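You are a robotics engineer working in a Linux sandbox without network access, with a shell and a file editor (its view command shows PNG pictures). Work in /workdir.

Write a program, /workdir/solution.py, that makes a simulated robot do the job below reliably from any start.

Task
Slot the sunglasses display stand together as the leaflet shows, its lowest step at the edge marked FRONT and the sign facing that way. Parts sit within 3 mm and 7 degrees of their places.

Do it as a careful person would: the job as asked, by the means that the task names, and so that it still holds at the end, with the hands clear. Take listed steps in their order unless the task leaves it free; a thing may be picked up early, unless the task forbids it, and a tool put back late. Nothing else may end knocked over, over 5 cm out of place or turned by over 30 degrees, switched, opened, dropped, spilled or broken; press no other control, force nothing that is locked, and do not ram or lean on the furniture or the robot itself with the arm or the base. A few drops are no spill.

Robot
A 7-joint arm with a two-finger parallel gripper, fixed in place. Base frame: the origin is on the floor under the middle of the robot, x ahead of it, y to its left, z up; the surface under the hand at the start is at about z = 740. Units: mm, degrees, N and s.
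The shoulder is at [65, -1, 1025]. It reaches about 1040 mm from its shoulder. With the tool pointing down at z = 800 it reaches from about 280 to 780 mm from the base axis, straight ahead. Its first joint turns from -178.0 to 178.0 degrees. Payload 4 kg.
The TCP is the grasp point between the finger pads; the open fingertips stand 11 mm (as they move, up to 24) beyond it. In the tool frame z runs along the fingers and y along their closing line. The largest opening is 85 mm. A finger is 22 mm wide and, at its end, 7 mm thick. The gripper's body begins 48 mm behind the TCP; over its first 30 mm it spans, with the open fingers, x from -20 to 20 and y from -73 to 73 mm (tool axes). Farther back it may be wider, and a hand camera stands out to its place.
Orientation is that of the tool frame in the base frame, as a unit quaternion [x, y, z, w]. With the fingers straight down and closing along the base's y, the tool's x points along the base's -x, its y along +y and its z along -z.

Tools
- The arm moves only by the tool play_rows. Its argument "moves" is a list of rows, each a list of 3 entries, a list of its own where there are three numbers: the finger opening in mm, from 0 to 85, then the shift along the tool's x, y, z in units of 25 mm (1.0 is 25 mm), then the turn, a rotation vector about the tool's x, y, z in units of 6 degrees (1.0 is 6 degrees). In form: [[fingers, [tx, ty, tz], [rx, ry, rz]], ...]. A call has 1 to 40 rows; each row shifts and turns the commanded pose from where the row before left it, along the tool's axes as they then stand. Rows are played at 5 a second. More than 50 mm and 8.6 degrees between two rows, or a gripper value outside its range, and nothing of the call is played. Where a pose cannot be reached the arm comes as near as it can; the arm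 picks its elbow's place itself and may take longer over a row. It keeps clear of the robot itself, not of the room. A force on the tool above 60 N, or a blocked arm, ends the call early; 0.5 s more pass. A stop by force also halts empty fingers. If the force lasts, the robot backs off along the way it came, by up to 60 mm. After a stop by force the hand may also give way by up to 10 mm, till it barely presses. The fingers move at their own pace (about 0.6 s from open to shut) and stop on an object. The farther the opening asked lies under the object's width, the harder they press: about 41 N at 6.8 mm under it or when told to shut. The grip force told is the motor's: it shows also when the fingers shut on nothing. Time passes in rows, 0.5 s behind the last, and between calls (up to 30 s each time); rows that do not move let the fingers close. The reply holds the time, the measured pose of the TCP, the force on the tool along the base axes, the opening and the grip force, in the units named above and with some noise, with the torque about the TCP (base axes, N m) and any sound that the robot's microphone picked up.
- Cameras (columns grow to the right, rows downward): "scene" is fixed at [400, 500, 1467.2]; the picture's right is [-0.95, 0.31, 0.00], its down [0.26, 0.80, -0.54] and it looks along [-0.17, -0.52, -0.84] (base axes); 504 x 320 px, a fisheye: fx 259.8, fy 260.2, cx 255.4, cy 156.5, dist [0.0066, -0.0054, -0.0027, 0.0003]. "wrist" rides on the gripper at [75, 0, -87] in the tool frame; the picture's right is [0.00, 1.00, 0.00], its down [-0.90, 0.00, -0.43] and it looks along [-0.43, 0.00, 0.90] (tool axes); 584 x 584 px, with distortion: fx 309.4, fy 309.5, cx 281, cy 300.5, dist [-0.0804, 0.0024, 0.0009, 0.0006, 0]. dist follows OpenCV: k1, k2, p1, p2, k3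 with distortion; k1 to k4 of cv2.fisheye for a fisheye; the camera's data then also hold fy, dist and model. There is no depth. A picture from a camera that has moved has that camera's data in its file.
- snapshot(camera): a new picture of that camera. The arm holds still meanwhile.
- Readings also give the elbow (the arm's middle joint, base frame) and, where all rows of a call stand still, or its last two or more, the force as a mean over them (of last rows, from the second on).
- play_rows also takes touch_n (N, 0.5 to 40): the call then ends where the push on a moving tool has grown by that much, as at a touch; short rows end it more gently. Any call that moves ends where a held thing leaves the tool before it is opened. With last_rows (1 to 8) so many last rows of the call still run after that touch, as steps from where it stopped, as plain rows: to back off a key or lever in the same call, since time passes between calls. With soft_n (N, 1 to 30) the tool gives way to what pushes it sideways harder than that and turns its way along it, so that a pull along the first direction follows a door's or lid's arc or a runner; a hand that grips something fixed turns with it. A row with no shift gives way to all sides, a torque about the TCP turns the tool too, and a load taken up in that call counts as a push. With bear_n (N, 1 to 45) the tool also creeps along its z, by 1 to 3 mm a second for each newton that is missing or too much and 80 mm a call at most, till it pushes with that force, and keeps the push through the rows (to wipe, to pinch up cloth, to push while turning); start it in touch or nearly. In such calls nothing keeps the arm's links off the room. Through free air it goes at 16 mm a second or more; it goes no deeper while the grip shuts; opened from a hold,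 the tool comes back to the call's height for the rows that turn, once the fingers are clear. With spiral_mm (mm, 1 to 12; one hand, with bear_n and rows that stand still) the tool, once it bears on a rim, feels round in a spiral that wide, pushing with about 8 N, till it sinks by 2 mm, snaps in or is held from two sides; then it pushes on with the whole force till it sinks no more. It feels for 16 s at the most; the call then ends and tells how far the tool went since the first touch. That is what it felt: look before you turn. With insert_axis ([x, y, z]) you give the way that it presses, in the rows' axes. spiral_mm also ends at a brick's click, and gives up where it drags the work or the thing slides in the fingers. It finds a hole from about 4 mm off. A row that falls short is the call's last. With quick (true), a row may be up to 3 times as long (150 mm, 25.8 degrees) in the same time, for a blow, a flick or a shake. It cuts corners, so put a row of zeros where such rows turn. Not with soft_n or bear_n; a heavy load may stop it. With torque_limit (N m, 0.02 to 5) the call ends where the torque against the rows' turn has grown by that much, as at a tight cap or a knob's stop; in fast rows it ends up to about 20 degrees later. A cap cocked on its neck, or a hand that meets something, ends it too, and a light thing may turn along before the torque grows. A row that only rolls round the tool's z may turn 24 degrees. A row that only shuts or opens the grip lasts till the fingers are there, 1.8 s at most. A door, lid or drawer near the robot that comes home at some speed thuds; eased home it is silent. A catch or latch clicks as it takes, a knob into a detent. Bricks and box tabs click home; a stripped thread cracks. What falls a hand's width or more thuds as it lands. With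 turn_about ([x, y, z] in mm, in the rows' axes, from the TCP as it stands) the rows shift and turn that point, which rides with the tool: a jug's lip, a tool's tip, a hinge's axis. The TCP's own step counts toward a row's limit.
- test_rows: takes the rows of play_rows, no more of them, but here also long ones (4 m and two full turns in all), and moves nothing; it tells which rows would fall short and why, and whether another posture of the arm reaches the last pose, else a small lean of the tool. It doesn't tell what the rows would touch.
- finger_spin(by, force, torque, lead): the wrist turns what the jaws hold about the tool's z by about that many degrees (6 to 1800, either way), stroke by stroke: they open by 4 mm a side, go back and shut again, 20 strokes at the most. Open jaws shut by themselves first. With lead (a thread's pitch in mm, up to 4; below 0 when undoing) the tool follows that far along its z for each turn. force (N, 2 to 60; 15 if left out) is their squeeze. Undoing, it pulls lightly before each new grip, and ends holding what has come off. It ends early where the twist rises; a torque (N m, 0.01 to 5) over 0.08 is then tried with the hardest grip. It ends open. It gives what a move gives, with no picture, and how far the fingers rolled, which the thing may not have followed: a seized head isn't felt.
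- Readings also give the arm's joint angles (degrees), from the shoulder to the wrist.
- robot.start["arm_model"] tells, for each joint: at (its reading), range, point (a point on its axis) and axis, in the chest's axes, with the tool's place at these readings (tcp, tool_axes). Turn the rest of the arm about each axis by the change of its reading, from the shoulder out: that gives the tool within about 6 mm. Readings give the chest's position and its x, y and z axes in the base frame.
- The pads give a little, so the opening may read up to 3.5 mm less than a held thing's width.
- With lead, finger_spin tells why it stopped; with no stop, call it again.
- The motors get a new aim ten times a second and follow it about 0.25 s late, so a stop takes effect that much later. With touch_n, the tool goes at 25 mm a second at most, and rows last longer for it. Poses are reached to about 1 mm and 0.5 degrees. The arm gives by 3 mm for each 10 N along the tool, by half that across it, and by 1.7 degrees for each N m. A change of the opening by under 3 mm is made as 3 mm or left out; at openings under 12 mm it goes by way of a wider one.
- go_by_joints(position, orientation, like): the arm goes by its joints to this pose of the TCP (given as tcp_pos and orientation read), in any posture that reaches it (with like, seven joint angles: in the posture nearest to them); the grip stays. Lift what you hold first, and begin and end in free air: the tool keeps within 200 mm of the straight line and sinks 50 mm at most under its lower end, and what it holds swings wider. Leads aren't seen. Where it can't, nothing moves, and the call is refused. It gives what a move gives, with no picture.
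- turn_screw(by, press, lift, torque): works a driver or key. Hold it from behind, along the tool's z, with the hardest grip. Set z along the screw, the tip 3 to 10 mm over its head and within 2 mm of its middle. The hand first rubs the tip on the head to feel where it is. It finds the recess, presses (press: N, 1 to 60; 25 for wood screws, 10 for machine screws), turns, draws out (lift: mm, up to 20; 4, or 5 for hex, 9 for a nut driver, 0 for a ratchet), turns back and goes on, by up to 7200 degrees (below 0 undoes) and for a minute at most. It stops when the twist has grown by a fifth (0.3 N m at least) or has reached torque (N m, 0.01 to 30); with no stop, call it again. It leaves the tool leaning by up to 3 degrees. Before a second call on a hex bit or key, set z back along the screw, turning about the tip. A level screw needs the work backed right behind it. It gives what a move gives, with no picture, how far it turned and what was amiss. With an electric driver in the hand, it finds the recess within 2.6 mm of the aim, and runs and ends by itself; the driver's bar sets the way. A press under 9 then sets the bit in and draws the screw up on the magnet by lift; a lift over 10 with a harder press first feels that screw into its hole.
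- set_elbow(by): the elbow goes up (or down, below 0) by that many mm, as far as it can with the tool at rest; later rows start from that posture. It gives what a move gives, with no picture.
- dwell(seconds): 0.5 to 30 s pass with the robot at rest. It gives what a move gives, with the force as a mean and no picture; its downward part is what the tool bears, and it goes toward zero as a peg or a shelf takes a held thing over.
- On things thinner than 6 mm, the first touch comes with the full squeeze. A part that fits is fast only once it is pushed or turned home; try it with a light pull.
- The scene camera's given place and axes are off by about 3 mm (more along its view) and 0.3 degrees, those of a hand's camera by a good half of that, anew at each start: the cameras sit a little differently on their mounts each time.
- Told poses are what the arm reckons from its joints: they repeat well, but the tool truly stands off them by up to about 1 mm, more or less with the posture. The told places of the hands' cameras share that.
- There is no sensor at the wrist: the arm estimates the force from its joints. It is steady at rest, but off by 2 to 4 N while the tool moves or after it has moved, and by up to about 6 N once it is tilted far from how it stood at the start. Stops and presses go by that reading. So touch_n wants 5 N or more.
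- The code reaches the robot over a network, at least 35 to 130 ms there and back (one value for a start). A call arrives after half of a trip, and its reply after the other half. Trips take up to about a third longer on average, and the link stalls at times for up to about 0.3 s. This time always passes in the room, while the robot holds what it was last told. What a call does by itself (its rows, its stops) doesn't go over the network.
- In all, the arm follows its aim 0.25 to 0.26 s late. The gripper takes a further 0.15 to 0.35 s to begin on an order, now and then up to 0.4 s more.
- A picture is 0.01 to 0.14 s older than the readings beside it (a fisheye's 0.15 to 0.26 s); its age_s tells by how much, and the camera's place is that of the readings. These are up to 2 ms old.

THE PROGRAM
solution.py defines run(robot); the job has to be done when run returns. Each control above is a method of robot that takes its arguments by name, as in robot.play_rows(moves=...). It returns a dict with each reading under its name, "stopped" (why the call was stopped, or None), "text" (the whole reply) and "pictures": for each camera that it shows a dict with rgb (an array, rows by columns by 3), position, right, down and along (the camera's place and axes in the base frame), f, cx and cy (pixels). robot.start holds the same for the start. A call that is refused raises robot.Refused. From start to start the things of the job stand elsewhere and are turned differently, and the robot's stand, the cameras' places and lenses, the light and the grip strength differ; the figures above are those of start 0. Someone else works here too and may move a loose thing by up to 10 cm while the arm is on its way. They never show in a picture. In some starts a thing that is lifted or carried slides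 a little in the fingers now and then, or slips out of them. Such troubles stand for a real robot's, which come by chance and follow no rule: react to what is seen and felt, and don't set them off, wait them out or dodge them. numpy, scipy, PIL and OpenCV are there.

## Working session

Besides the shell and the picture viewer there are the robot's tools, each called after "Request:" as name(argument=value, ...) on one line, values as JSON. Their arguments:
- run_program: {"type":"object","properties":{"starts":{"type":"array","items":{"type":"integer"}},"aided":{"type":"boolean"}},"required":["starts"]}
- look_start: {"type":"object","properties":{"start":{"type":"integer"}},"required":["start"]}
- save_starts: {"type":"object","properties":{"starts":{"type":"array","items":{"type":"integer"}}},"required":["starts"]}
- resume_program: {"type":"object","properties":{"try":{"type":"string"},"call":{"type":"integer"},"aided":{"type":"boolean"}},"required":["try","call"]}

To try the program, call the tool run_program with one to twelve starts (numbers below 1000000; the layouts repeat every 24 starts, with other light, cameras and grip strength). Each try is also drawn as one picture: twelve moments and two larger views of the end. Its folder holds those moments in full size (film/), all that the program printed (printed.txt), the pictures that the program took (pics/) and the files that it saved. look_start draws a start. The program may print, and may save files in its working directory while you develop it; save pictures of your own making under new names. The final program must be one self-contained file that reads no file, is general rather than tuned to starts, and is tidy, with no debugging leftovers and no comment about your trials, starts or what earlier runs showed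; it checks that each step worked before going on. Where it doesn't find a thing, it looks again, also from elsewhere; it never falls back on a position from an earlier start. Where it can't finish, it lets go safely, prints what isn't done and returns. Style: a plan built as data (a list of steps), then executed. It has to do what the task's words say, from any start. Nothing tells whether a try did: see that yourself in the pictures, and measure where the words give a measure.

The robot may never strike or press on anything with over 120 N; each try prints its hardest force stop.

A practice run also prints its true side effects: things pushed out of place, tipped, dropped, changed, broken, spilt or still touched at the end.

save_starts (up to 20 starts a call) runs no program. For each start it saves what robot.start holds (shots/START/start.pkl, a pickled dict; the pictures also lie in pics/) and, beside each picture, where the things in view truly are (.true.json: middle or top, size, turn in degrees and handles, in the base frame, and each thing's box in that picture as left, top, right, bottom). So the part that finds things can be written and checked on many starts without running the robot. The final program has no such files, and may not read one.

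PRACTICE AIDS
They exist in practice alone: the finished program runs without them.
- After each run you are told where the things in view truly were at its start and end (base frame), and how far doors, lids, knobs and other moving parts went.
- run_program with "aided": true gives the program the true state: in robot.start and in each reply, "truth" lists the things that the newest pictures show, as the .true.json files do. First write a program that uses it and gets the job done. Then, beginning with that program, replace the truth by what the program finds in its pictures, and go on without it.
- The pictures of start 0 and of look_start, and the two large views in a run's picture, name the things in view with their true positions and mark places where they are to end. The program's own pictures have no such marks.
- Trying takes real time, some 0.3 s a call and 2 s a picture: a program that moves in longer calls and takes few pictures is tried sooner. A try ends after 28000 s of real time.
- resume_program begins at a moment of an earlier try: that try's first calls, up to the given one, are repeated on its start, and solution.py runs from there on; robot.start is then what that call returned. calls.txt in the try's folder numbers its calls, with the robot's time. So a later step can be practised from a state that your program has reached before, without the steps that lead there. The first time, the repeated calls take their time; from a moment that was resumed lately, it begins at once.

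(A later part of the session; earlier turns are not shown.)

View /workdir/dev/a.png

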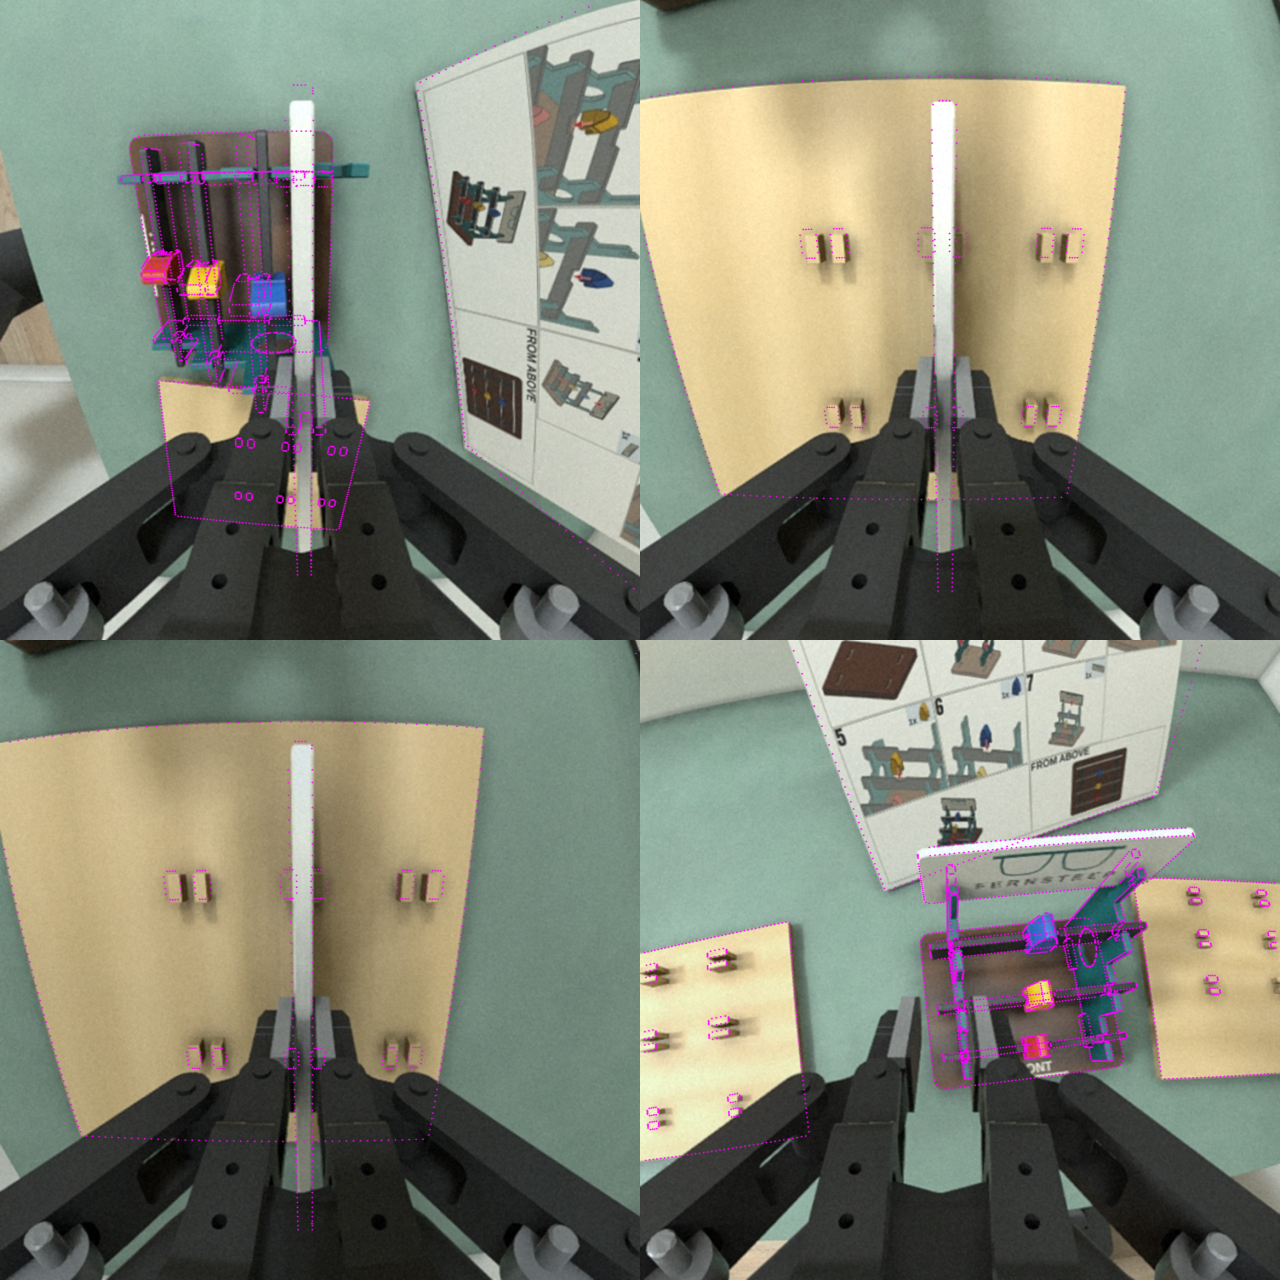

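```bash
cd /workdir; wc -l src/*.py; cat dev/mk.sh; cat src/00_head.py src/10_geometry.py src/20_kit.py
```

```text
    19 src/00_head.py
   194 src/10_geometry.py
   171 src/20_kit.py
   192 src/30_vision.py
   266 src/35_finding.py
   192 src/40_arm.py
    95 src/45_plan.py
   210 src/50_scene.py
   236 src/55_moves.py
   463 src/60_survey.py
   279 src/70_job.py
  2317 total
#!/bin/bash
# mk.sh [final | drop indices, e.g. 0 3 8] [upto=N]
cd /workdir
python3 - "$@" <<'Q'
import glob,sys
s='\n\n\n'.join(open(f).read().strip('\n') for f in sorted(glob.glob('src/*.py')))+'\n'
if 'final' not in sys.argv:
    s+='\n_DROPS=%r\n'%[int(a) for a in sys.argv[1:] if a.isdigit()]
    s+=''.join('PLAN_%s\n'%a for a in sys.argv[1:] if '=' in a)+open('dev/debug.py').read()
open('solution.py','w').write(s); compile(s,'solution.py','exec'); print(len(s.split('\n')),'lines')
Q
"""Slots the sunglasses display stand together."""

import collections
import contextlib
import functools
import itertools

import cv2
import numpy as np
from scipy.ndimage import gaussian_filter1d, grey_dilation
from scipy.sparse.csgraph import dijkstra
from scipy.spatial import ConvexHull
from scipy.spatial.transform import Rotation


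class Trouble(Exception):
    """A step did not work out; it may be tried again."""


# ---------------------------------------------------------------- poses

X, Y, Z = np.eye(3)


def pose(shift=(0, 0, 0), turn=(0, 0, 0)):
    """A 4 x 4 pose from a shift (mm) and a rotation vector (degrees)."""
    out = np.eye(4)
    out[:3, :3] = cv2.Rodrigues(np.radians(np.array(turn, float)))[0]
    out[:3, 3] = shift
    return out


def flat(x, y, z, yaw=0.0):
    return pose((x, y, z), (0, 0, yaw))


HALF_TURN = flat(0, 0, 0, 180)


def pose_of(axes, origin):
    out = np.eye(4)
    out[:3, :3] = axes
    out[:3, 3] = origin
    return out


def inverse(frame):
    return pose_of(frame[:3, :3].T, -frame[:3, :3].T @ frame[:3, 3])


def apply(frame, points):
    return np.asarray(points, float) @ frame[:3, :3].T + frame[:3, 3]


def turn_of(frame):
    return Rotation.from_matrix(frame[:3, :3]).as_rotvec(degrees=True)


def yaw_of(vector):
    return float(np.degrees(np.arctan2(vector[1], vector[0])))


def heading(yaw):
    return np.array([np.cos(np.radians(yaw)), np.sin(np.radians(yaw)), 0.0])


def wrap(angle):
    return (angle + 180.0) % 360.0 - 180.0


def unit(vector):
    return np.asarray(vector, float) / np.linalg.norm(vector)


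def shifted(frame, shift):
    """The frame moved along the robot's base axes."""
    return pose_of(frame[:3, :3], frame[:3, 3] + shift)


def gap(one, other):
    """Distance (mm) and angle (degrees) between two poses, or arrays of them."""
    trace = (one[..., :3, :3] * other[..., :3, :3]).sum((-1, -2))
    return (np.linalg.norm(one[..., :3, 3] - other[..., :3, 3], axis=-1),
            np.degrees(np.arccos(np.clip((trace - 1) / 2, -1, 1))))


def way_length(one, other):
    distance, angle = gap(one, other)
    return distance + 3.0 * angle


def between(one, other, share):
    turn = turn_of(inverse(one) @ other) * share
    return shifted(one @ pose(turn=turn), (other[:3, 3] - one[:3, 3]) * share)


def hand_pose(position, yaw, lean=0.0):
    """Fingers down, camera toward yaw; lean swings the fingertips toward the camera's side."""
    return flat(*position, yaw) @ pose(turn=(180, 0, 0)) @ pose(turn=(0, lean, 0))


# ---------------------------------------------------------------- shapes

def box(xs, ys, zs):
    """A convex solid as its corners."""
    return np.array(list(itertools.product(xs, ys, zs)), float)


def prism(outline, half):
    """A convex solid from an outline in x and z, half thick to either side."""
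    return np.array([(x, y, z) for x, z in outline for y in (-half, half)], float)


def mirrored(outline):
    return list(outline) + [(-x, z) for x, z in reversed(outline)]


def ring(points):
    return list(zip(points, list(points[1:]) + [points[0]]))


def arc(centre, radius, first, last, steps=4):
    angles = np.radians(np.linspace(first, last, steps + 1))
    return [(centre[0] + radius * np.cos(a), centre[1] + radius * np.sin(a)) for a in angles]


def plate_edges(outline, half, across=()):
    """The edges round both faces of a plate, and those across it at the given corners."""
    rims = [ring([(x, y, z) for x, z in outline]) for y in (-half, half)]
    return rims[0] + rims[1] + [((x, -half, z), (x, half, z)) for x, z in across]


class Shape:
    """A rigid thing: points along the edges that a camera sees, and convex solids."""

    def __init__(self, edges, solids, spacing=3.0):
        points, tangents = [np.zeros((0, 3))], [np.zeros((0, 3))]
        for first, last in np.array(edges, float).reshape(-1, 2, 3):
            length = np.linalg.norm(last - first)
            if length > 3.5:
                count = max(int(length / spacing), 4 if length > 5.5 else 1)
                along = 1.3 + (length - 2.6) * (np.arange(count) + 0.5) / count
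                points.append(first + np.outer(along, unit(last - first)))
                tangents.append(np.tile(unit(last - first), (count, 1)))
        self.points, self.tangents = np.vstack(points), np.vstack(tangents)
        self.solids = solids
        faces = [np.unique(ConvexHull(s).equations.round(6), axis=0) for s in solids]
        most = max(len(f) for f in faces)
        self.faces = np.array([np.vstack([f] + [f[:1]] * (most - len(f))) for f in faces])
        self.corners = np.vstack(solids)
        self.low, self.high = self.corners.min(0), self.corners.max(0)
        self.middle = (self.low + self.high) / 2
        self.radius = np.linalg.norm(self.corners - self.middle, axis=1).max()

    def skin(self):
        """Points along the edges of the solids."""
        points = [self.corners]
        for solid, faces in zip(self.solids, self.faces):
            on = np.abs(solid @ faces[:, :3].T + faces[:, 3]) < 1e-2
            on = on[:, np.unique(faces, axis=0, return_index=True)[1]]
            for i, j in itertools.combinations(range(len(solid)), 2):
                if (on[i] & on[j]).sum() > 1:
                    length = np.linalg.norm(solid[i] - solid[j])
                    points.append(np.linspace(solid[i], solid[j], min(int(length / 5), 30) + 2)[1:-1])
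        return np.vstack(points)

    def nearness(self, points, limit):
        """The least distance of any of the points from the shape, up to the limit."""
        near = points[((points > self.low - limit) & (points < self.high + limit)).all(1)]
        return min(self.distance(near).min(), limit) if len(near) else limit

    def heights(self, points):
        return np.tensordot(points, self.faces[..., :3], (-1, -1)) + self.faces[..., 3]

    def distance(self, points):
        """How far points lie outside the shape, at least; below 0 inside."""
        return self.heights(points).max(-1).min(-1)

    def hides(self, points, eye, margin):
        """Which points are hidden from the eye by the shape, grown by the margin."""
        start, end = self.heights(points) - margin, self.heights(eye) - margin
        cut = start / np.where(np.abs(start - end) < 1e-9, 1e-9, start - end)
        enters = np.where(start > 0, np.where(end > 0, 2.0, cut), 0.0).max(-1)
        leaves = np.where((end > 0) & (start <= 0), cut, 1.0).min(-1)
        return (enters < leaves).any(-1)


class Plate(Shape):
    """A flat shape in x and z, with points spread evenly over its face."""

    def __init__(self, outline, half, across, solids, holes=()):
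        rims = [edge for hole in holes for edge in plate_edges(hole, half)]
        super().__init__(plate_edges(outline, half, across) + rims, solids)
        counts = np.arange(170) + 0.5
        spread = np.c_[counts / len(counts), np.full(len(counts), 0.5), counts * 0.618034 % 1]
        contours = [np.array(contour, np.float32) for contour in (outline, *holes)]
        self.face = np.array([
            (x, y, z) for x, y, z in self.low + spread * (self.high - self.low)
            if sum(cv2.pointPolygonTest(contour, (x, z), False) > 0 for contour in contours) == 1])


def clearance(shape, place, others, limit, least=-np.inf):
    """The room between a shape and other things (shape, pose), exact between least and limit."""
    for other, where in others:
        if limit < least:
            break
        relative = inverse(where) @ place
        middle = apply(relative, shape.middle)
        if np.linalg.norm(middle - middle.clip(other.low, other.high)) < shape.radius + limit:
            limit = other.nearness(apply(relative, shape.skin), limit)
            limit = shape.nearness(apply(inverse(relative), other.skin), limit)
    return limit
# ---------------------------------------------------------------- the kit
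# Each part's frame has x along its length, y through its thickness, z up from its foot.

TABLE_Z = 740.0
HALF = 3.0
BASE_TOP = 18.0
BOARD_TOP = 12.0
SPAN = 70.0
TAB = 13.2
STEPS = ((-78, -56, 53.5), (-34, -12, 91.5), (10, 32, 129.5), (54, 66, 171.5))
NOTCH_HALF = 3.6
SIDE_NOTCH = 14.0
CROSS_NOTCH = 16.0
SEAT = 22.0
REST_SLOT = 12.0
SIDE_FOOT = 6.6
CROSS_FOOT = -29.1

# A holder on a parts board: two pairs of blocks at -x and x, along a slot at y.
Holder = collections.namedtuple("Holder", "x y half height")
RAIL_HOLDERS = [Holder(50, y, 7, 10) for y in (-20, 38, 96)]
SIDE_HOLDERS = [Holder(45, y, 12, 22) for y in (5, 85)]
SIGN_HOLDERS = [Holder(50, -80, 7, 10)]


def make_base():
    corners = ((93, 76), (-93, 76), (-93, -76), (93, -76))
    outline = [p for k, c in enumerate(corners) for p in arc(c, 12, 90 * k, 90 * k + 90)]
    edges = ring([(x, y, BASE_TOP) for x, y in outline])
    for x, y in itertools.product((-SPAN, SPAN), (-45, 45)):
        edges += ring([(x + 3.6 * i, y + 18.7 * j, BASE_TOP)
                       for i, j in ((-1, -1), (1, -1), (1, 1), (-1, 1))])
    solids = [box((-105, 105), (-88, 88), (0, SIDE_FOOT))]
    solids += [box(xs, (-88, 88), (0, BASE_TOP)) for xs in ((-105, -73.6), (-66.4, 66.4), (73.6, 105))]
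    solids += [box((-105, 105), ys, (0, BASE_TOP)) for ys in ((-88, -63.7), (-26.3, 26.3), (63.7, 88))]
    return Shape(edges, solids, 4.0)


def make_side():
    outline, across, solids = [], [], []
    ends = [first for first, _, _ in STEPS[1:]] + [78]
    for (first, notch, top), last in zip(STEPS, ends):
        floor, left, right = top - SIDE_NOTCH, notch - NOTCH_HALF, notch + NOTCH_HALF
        outline += [(first, top), (left - 1, top), (left, top - 3), (left, floor),
                    (right, floor), (right, top - 3), (right + 1, top), (last, top)]
        across += [(first, top), (left - 1, top), (right + 1, top)]
        solids += [box((first, left), (-HALF, HALF), (TAB, top)),
                   box((right, min(last + 1, 78)), (-HALF, HALF), (TAB, top)),
                   box((first, 78), (-HALF, HALF), (TAB, floor))]
    foot = [(78, TAB), (63, TAB), (63, 3), (61, 0), (29, 0), (27, 3), (27, TAB)]
    solids += [box((x - 18, x + 18), (-HALF, HALF), (0, TAB + 1)) for x in (-45, 45)]
    return Plate(outline + mirrored(foot), HALF, across + [(78, STEPS[-1][2])], solids,
                 [arc((36, 61), 20, 0, 360, 18)[:-1]])


def make_cross(height, radius, seat):
    """A rail or the sign: a plate with two notches from below, and a seat on top or none."""
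    left, right = SPAN - NOTCH_HALF, SPAN + NOTCH_HALF
    half = [(left - 1, 0), (left, 3), (left, CROSS_NOTCH), (right, CROSS_NOTCH), (right, 3),
            (right + 1, 0)] + arc((92 - radius, radius), radius, -90, 0, 2)
    half += arc((92 - radius, height - radius), radius, 0, 90, 3)
    across = [(92 - 0.03 * radius, height - 0.8 * radius)]
    if seat:
        half += [(13, height), (12, height - 2), (12, SEAT)]
        across += [(13, height)]
    top = [(92, height - radius), (92 - radius, height)]
    solids = [box((-left, left), (-HALF, HALF), (0, SEAT if seat else height))]
    for way in (-1, 1):
        inner = 12 if seat else 0
        solids += [prism([(way * x, z) for x, z in piece], HALF) for piece in (
            [(inner, height), (inner, CROSS_NOTCH), (92, CROSS_NOTCH)] + top,
            [(right, 0), (92 - radius, 0), (92, radius), (92, CROSS_NOTCH + 1), (right, CROSS_NOTCH + 1)])]
    return Plate(mirrored(half), HALF, mirrored(across), solids)


def make_rest():
    """A slotted block under a wedge that overhangs it a little; its two gables are flat."""
    half = [(10.2, 0), (10.2, 17.5), (10.9, 19.2), (4, 38.7), (2.8, 39.8)]
    edges = plate_edges(mirrored(half), 9.75, mirrored([(10.8, 18.6), (3.5, 39.5)]))
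    slot = mirrored([(9.75, 0), (3.9, 0), (3.4, 2), (3.4, REST_SLOT)])
    for x in (-10.2, 10.2):
        points = [(x, y, z) for y, z in slot]
        edges += list(zip(points, points[1:]))
    return Shape(edges, [prism(mirrored(half[:2] + [(10.2, 20)]), 9.75),
                         prism(mirrored([(10.3, 17.7)] + half[2:]), 9.75)], 2.0)


def make_board(holders):
    """A parts board with blocks that hold plates upright."""
    def rim(xs, ys, z):
        return ring([(xs[i], ys[j], z) for i, j in ((0, 0), (1, 0), (1, 1), (0, 1))])

    solids = [box((-125, 125), (-125, 125), (0, BOARD_TOP))]
    edges = rim((-125, 125), (-125, 125), BOARD_TOP)
    for (x, y, half, height), i, j in itertools.product(holders, (-1, 1), (-1, 1)):
        xs, ys = (i * x - half, i * x + half), (y + j * 3.6, y + j * 11.6)
        solids.append(box(xs, ys, (BOARD_TOP, BOARD_TOP + height)))
        edges += rim(xs, ys, BOARD_TOP + height)
    return Shape(edges, solids, 5.0)


def make_leaflet():
    """A folded sheet that stands like a tent; its frame lies in the middle of its front foot."""
    front = ring([(-210, 0, 0), (210, 0, 0), (210, 96, 265), (-210, 96, 265)])
    tent = [(x, y, z) for x in (-210, 210) for y, z in ((0, 0), (96, 265), (193, 0))]
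    return Shape(front, [np.array(tent, float)], 8.0)


def stance(shape, turn):
    """The pose in which a shape, so turned, rests on a level with its middle over the origin."""
    turned = pose(turn=turn)
    x, y, _ = apply(turned, shape.middle)
    return shifted(turned, (-x, -y, -apply(turned, shape.corners)[:, 2].min()))


LEAFLET = make_leaflet()
BASE = make_base()
SIDE = make_side()
RAIL = make_cross(30, 3, seat=True)
SIGN = make_cross(66, 5, seat=False)
REST = make_rest()
REST_STANCES = [stance(REST, turn) for turn in ((0, 0, 0), (90, 0, 0), (0, 90, 0), (0, 109, 0))]
RAIL_BOARD = make_board(RAIL_HOLDERS)
SIDE_BOARD = make_board(SIGN_HOLDERS + SIDE_HOLDERS)


# ---------------------------------------------------------------- the hand

MOUNT = pose_of(Rotation.from_matrix([[0, -0.9027, -0.4302], [1, 0, 0], [0, -0.4302, 0.9027]])
                .as_matrix(), (74.7, 1.55, -88.3))
PAD_LENGTH = 37.5


def fingertip(opening):
    """How far the fingertips stand beyond the TCP."""
    return min(np.sqrt(57.15 ** 2 - (opening / 2 - 4.9) ** 2) - 32.1, 24.0)


@functools.cache
def hand_shape(opening):
    """The fingers, their links and the palm, with the rims of the pads as edges."""
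    inner, tip = opening / 2, fingertip(opening)
    edges, solids = [], [box((-20, 20), (-40, 40), (-80, -48))]
    for way in (-1, 1):
        def piece(half, outline):
            return np.array([(x, way * y, z) for x in (-half, half) for y, z in outline])

        root = tip - PAD_LENGTH
        solids += [
            piece(11, [(inner, tip), (inner + 7, tip), (inner + 7, root), (inner, root)]),
            piece(8, [(inner, tip - 3), (inner + 12, tip - 3), (inner + 16, root), (inner, root)]),
            piece(19.5, [(inner + 1, root - 2), (inner + 15, root), (19, -70), (5, -70)]),
            piece(14, [(inner + 4, root), (inner + 30, root - 6), (inner + 33, root - 14),
                       (62 + inner / 4, -78), (10, -78)])]
        edges += ring([(x, way * inner, z) for x, z in ((11, root), (11, tip), (-11, tip), (-11, root))])
    return Shape(edges, solids, 2.0)


def drum(radius, zs):
    return np.array([(x, y, z) for x, y in arc((0, 0), radius, 0, 360, 10)[:-1] for z in zs])


HAND_BULK = [drum(43, (-78, -90)), drum(55, (-81, -110)), drum(50, (-110, -350)),
             apply(MOUNT, box((-26, 26), (-26, 26), (-34, 4))),
             box((30, 85), (-26, 26), (-150, -105)), box((30, 90), (-52, 52), (-215, -150))]


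@functools.cache
def hand_hull(opening):
    """The whole hand, with its camera and the wrist behind it."""
    return Shape([], hand_shape(opening).solids + HAND_BULK)
```

```bash
cd /workdir; cat src/40_arm.py src/45_plan.py
```

```text
# ---------------------------------------------------------------- the arm

TOUCH = 6.0
SWIVEL = 22.0
# With the wrist bent less than this, rows let the elbow drift, so the arm goes by its joints.
STRAIGHT_WRIST = 45.0
JOINT_STRIDE = np.array((8, 8, 8, 8, 18, 18, 18))


class Kinematics:
    """The arm with its elbow straight above the line from shoulder to wrist."""

    def __init__(self, start):
        model = start["arm_model"]
        points = np.array(model["point"]) + start["chest position"]
        self.shoulder = np.r_[points[0, :2], points[1, 2]]
        self.upper = np.linalg.norm(points[3] - self.shoulder)
        self.fore = np.linalg.norm(points[5] - points[3])
        self.hand = np.linalg.norm(np.array(model["tcp"]) - model["point"][5])
        ranges = np.array(model["range"], float) + np.outer((6, 1, 0, 0, 31, 0, 21), (1, -1))
        self.lowest, self.highest = ranges.T
        self.lowest[[1, 3, 5]] = -6, 12, 20

    def bearing(self, point):
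        return yaw_of(point[:2] - self.shoulder[:2])

    def wrist(self, tools):
        return tools[..., :3, 3] - self.hand * tools[..., :3, 2]

    def joints(self, tools):
        """Joint angles for one tool pose or an array of them."""
        x, y, z = np.moveaxis(self.wrist(tools) - self.shoulder, -1, 0)
        excess = x * x + y * y + z * z - self.upper ** 2 - self.fore ** 2
        bend = np.arccos(np.clip(excess / (2 * self.upper * self.fore), -1, 1))
        rise = np.arctan2(self.fore * np.sin(bend), self.upper + self.fore * np.cos(bend))
        swing, pitch = np.arctan2(y, x), np.arctan2(np.hypot(x, y), z) - rise
        c, s, up, out = np.cos(swing), np.sin(swing), np.cos(pitch + bend), np.sin(pitch + bend)
        forearm = np.array([[up * c, up * s, -out], [-s, c, 0 * c], [out * c, out * s, up]])
        left = np.einsum("ij...,...jk->ik...", forearm, tools[..., :3, :3])
        roll, spin = np.arctan2(left[1, 2], left[0, 2]), np.arctan2(-left[2, 1], left[2, 0])
        tilt = np.arccos(np.clip(left[2, 2], -1, 1))
        return np.degrees(np.array([swing, pitch, 0 * c, bend, -roll, tilt, -spin]).T)

    def tool(self, joints):
        """The tool's pose at any joint angles."""
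        swing, pitch, swivel, bend, roll, tilt, spin = joints
        upper = flat(*self.shoulder, swing) @ pose(turn=pitch * Y) @ pose(self.upper * Z, -swivel * Z)
        fore = upper @ pose(turn=bend * Y) @ pose(self.fore * Z, -roll * Z)
        return fore @ pose(turn=tilt * Y) @ pose(self.hand * Z, (180 - spin) * Z)

    def stretches(self, start, goal):
        """Cuts a straight way into stretches; gives the end of each, and whether it is to go by joints."""
        distance, angle = gap(start, goal)
        count = int(way_length(start, goal) / 6) + 1
        tools = np.array([between(start, goal, k / count) for k in range(count + 1)])
        joints = self.joints(tools)
        strides = (np.abs(np.diff(joints, axis=0)) / JOINT_STRIDE).max(1)
        for by_joints, steps in itertools.groupby(range(count), lambda k: joints[k + 1, 5] < STRAIGHT_WRIST):
            steps = np.array(list(steps))
            sums = np.cumsum(np.maximum(by_joints * strides[steps], max(distance / 300, angle / 35) / count))
            for total in np.linspace(0, sums[-1], int(sums[-1]) + 2)[1:]:
                yield tools[steps[np.abs(sums - total).argmin()] + 1], by_joints

    def ease(self, joints):
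        """How many degrees the joints keep from their ends, and elbow and wrist from straight."""
        return np.minimum(joints - self.lowest, self.highest - joints).min(-1)

    def forearm(self, tool, joints):
        """Points along the forearm."""
        elbow = apply(flat(*self.shoulder, joints[0]) @ pose(turn=(0, joints[1], 0)), Z * self.upper)
        return np.linspace(elbow, self.wrist(tool), 8)


class Arm:
    """Moves the hand and keeps track of its pose, its aim and its opening."""

    def __init__(self, robot):
        self.robot = robot
        self.model = Kinematics(robot.start)
        self.correction = np.eye(4)
        self.order, self.stuck = 85.0, False
        self.note(robot.start)
        self.aim = self.tool

    def note(self, reply):
        self.reading = reply
        self.tool = pose_of(Rotation.from_quat(reply["orientation"]).as_matrix(), reply["tcp_pos"])
        self.joints, self.opening = np.array(reply["joint angles"]), reply["grip_width"]
        return reply["stopped"]

    def play(self, poses, **options):
        """Plays one row to each pose; gives the reason for a stop, or None."""
        for first in range(0, len(poses), 40):
            batch = [self.aim] + poses[first:first + 40]
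            steps = [inverse(a) @ b for a, b in zip(batch, batch[1:])]
            rows = [[float(self.order), (s[:3, 3] / 25).tolist(), (turn_of(s) / 6).tolist()]
                    for s in steps]
            stopped = self.note(self.robot.play_rows(moves=rows, **options))
            self.aim = batch[-1]
            if stopped and "row's line" in stopped:
                self.aim = min((between(a, b, k) for a, b in zip(batch, batch[1:])
                                for k in np.linspace(0, 1, 11)), key=lambda p: gap(p, self.tool)[0])
            elif stopped or options.keys() & {"bear_n", "soft_n"}:
                self.aim = self.tool
            if stopped:
                return stopped
        return None

    def glide(self, goal, step, **options):
        distance, angle = gap(self.aim, goal)
        count = int(max(distance / step, angle / 7)) + 1
        return self.play([between(self.aim, goal, (k + 1) / count) for k in range(count)], **options)

    def reach(self, goal, step=30.0):
        """A straight move through free air; tells whether it arrived."""
        for _ in range(2):
            stopped = self.glide(goal, step)
            if stopped and "robot's body" not in stopped:
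                raise Trouble(f"a move was {stopped}")
            distance, angle = gap(self.tool, goal)
            self.stuck = distance > 2 or angle > 1.2
            self.aim = between(self.aim, self.tool, 1 if self.stuck else 0.15)
            if not self.stuck:
                return True
        return False

    def move(self, goal, step=30.0):
        if not self.reach(goal, step):
            raise Trouble("the hand did not get to its place")

    def settle(self, goal):
        """Goes to a goal close by, and corrects what is left of the distance."""
        for _ in range(4):
            if gap(goal, self.tool)[0] > 0.3:
                self.play([shifted(self.aim, goal[:3, 3] - self.tool[:3, 3])])

    def cramped(self, goal):
        """Whether the arm is stuck, or its wrist turned over or too near an end for the way to the goal."""
        roll, tilt, spin = self.joints[4:]
        twisted = tilt < 0 or max(abs(roll), abs(spin)) > 171
        beyond = self.model.ease(self.model.joints(self.tool)) < -2
        return self.stuck or (twisted or beyond) and way_length(self.aim, goal) > 40

    def follow(self, path):
        """Goes along a path in short stretches with the elbow up; tells whether it got to the end."""
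        for goal in path:
            for end, by_joints in self.model.stretches(self.aim, goal):
                if self.cramped(path[-1]):
                    return False
                if not (by_joints and way_length(self.aim, path[-1]) > 15 and self.swing(end)):
                    self.reach(end)
                for _ in range(2):
                    if abs(self.joints[2]) > SWIVEL:
                        self.note(self.robot.set_elbow(by=150))
        return not self.stuck

    def feel(self, goal, step=2.0, force=TOUCH):
        """Goes slowly toward the goal; tells whether something was touched."""
        stopped = self.glide(goal, step=step, touch_n=force)
        if stopped and "force" not in stopped:
            raise Trouble(f"a move was {stopped}")
        return bool(stopped)

    def holds(self, width):
        return abs(self.opening - width) < 3.5 and self.reading["finger_force"] > 8

    def grip(self, opening):
        self.order = opening
        self.play([self.aim])

    def rest(self, seconds):
        self.note(self.robot.dwell(seconds=seconds))

    def swing(self, goal, joints=None):
        """Goes by the joints, into the given posture or that with the elbow up; tells whether it did."""
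        joints = self.model.joints(goal) if joints is None else joints
        try:
            stopped = self.note(self.robot.go_by_joints(
                position=goal[:3, 3].tolist(), like=joints.tolist(),
                orientation=Rotation.from_matrix(goal[:3, :3]).as_quat().tolist()))
        except self.robot.Refused:
            return False
        arrived = gap(goal, self.tool)[0] < 3
        self.aim, self.stuck = goal if arrived else self.tool, False
        if stopped:
            raise Trouble(f"a move was {stopped}")
        return arrived

    def look(self):
        view = View(self.robot.snapshot(camera="wrist")["pictures"]["wrist"], self.tool, self.opening)
        view.camera = view.told @ self.correction
        return view
# ---------------------------------------------------------------- kinds of parts and the plan

Grasp = collections.namedtuple("Grasp", "hand width opening cost grazes", defaults=[False])
Step = collections.namedtuple("Step", "name kind place onto")


class Kind:
    """A kind of part: its grasps, how deep it enters the stand, and the holders it comes in."""

    def __init__(self, name, shape, colours, grasps, entry, reversible, holders=()):
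        self.name, self.shape, self.colours, self.grasps = name, shape, colours, grasps
        self.entry, self.holders = entry, holders
        self.turns = [pose(), HALF_TURN] if reversible else [pose()]
        self.hands = np.array([grasp.hand for grasp in grasps])


def pinches(frame, depth, width, spare, cost, leans=range(-180, 180, 5)):
    """Grasps from all round the frame's y axis, with the fingertips this deep beyond it."""
    reach = pose((depth - fingertip(width)) * Z)
    return [Grasp(frame @ hand_pose((0, 0, 0), yaw, lean) @ reach, width, width + spare, cost)
            for yaw, lean in itertools.product((0, 180), leans)]


def skims(frame, width, spare, cost):
    """Grasps on the edges of a plate that lies flat in the frame, with the pads grazing the ground."""
    return [grasp._replace(grazes=True)
            for face in (frame, frame @ pose(turn=180 * X)) for lean in range(-55, 56, 5)
            for grasp in pinches(face @ pose(11 * abs(np.sin(np.radians(lean))) * Z),
                                 0, width, spare, cost, [lean])]


def side_grasps():
    """Grasps on the edges of a side's post; for when it lies flat, also on those of its steps."""
    grasps = [grasp for lean in range(-60, 81, 5) for grasp in
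              pinches(flat(66, 0, 160, 90), 22, 24, 16, abs(lean - 28) / 2, [lean])]
    for x, z, width, spare, cost in ((66, 145, 24, 16, 36), (44, 107, 68, 14, 26)):
        grasps += pinches(flat(x, 0, z + 6, 90), 6, width, spare, cost)
        grasps += skims(flat(x, 0, z, 90) @ pose(turn=90 * Y), width, spare, cost + 4)
    return grasps + skims(pose((-45, 0, 27), 90 * X), 54, 14, 40)


def cross_grasps(height, face_spots, edge_spots):
    """Grasps on a rail's or the sign's faces, and on its long edges for when it lies flat."""
    grasps = []
    for (x, z), depth, spare in itertools.product(face_spots, (11, 5), (12, 8)):
        cost = abs(x) / 5 + (11 - depth) / 2 + 12 - spare
        grasps += pinches(flat(x, 0, z), depth, 6, spare, cost, range(-180, 180, 6))
    for x in edge_spots:
        frame = pose((x, 0, height / 2), 90 * X)
        grasps += pinches(frame, 8, height, 14, 10 + abs(x) / 5)
        grasps += skims(frame, height, 14, 15 + abs(x) / 5)
    return grasps


def rest_grasps():
    """Grasps on a nose rest: high on its gables, or from all round by gables, flanks or ends."""
    grasps = [grasp for spare in (10, 6) for grasp in
              pinches(flat(0, 0, 27), 5, 20, spare, 10 - spare, range(-24, 37, 12))]
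    pairs = ((flat(0, 0, 17), 20, 8), (flat(0, 0, 13, 90), 22, 9), (pose(20 * Z, 90 * X), 40, 20))
    for (frame, width, cost), depth in itertools.product(pairs, (5, 2.5, 0, -2.5)):
        grasps += pinches(frame, depth, width, 9, cost + 1.5 * (5 - depth))
    return grasps


def across(step):
    """Where a rail or the sign sits in the notches of one of the sides' steps."""
    _, y, top = STEPS[step]
    return flat(0, y, SIDE_FOOT + top + CROSS_FOOT)


RAIL_GRASPS = cross_grasps(30, [(x, 15) for x in (0, -14, 14, -27, 27)] + [(-45, 23), (45, 23)],
                           (-81, -64, -52, -40, -28, 28, 40, 52, 64, 81))
SIGN_GRASPS = cross_grasps(66, [(x, 48) for x in (0, -25, 25)], (-76, -60, -45, -28, -10, 10, 28, 45, 60, 76))
REST_GRASPS = rest_grasps()
SIDE_KIND = Kind("side", SIDE, ("teal",), side_grasps(), 12, False, SIDE_HOLDERS)
RAIL_KIND = Kind("rail", RAIL, ("black", "grey"), RAIL_GRASPS, 30, True, RAIL_HOLDERS)
SIGN_KIND = Kind("sign", SIGN, ("white", "cream"), SIGN_GRASPS, 30, False, SIGN_HOLDERS)
PLATE_KINDS = [SIGN_KIND, SIDE_KIND, RAIL_KIND]
REST_KINDS = [Kind(f"{colour} nose rest", REST, (colour,), REST_GRASPS, 20, True)
              for colour in ("red", "yellow", "blue")]
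ON_SEAT = flat(0, 0, SEAT - REST_SLOT)
SIDES = ("left side", "right side")

# The leaflet's steps, with each part's place in the frame of the base, whose FRONT is toward -y.
PLAN = [
    Step("left side", SIDE_KIND, flat(-SPAN, 0, SIDE_FOOT, 90), ()),
    Step("right side", SIDE_KIND, flat(SPAN, 0, SIDE_FOOT, 90), ()),
    Step("lowest rail", RAIL_KIND, across(0), SIDES),
    Step("middle rail", RAIL_KIND, across(1), SIDES),
    Step("top rail", RAIL_KIND, across(2), SIDES),
    Step("red nose rest", REST_KINDS[0], across(0) @ ON_SEAT, ("lowest rail",)),
    Step("yellow nose rest", REST_KINDS[1], across(1) @ ON_SEAT, ("middle rail",)),
    Step("blue nose rest", REST_KINDS[2], across(2) @ ON_SEAT, ("top rail",)),
    Step("sign", SIGN_KIND, across(3), SIDES),
]
```

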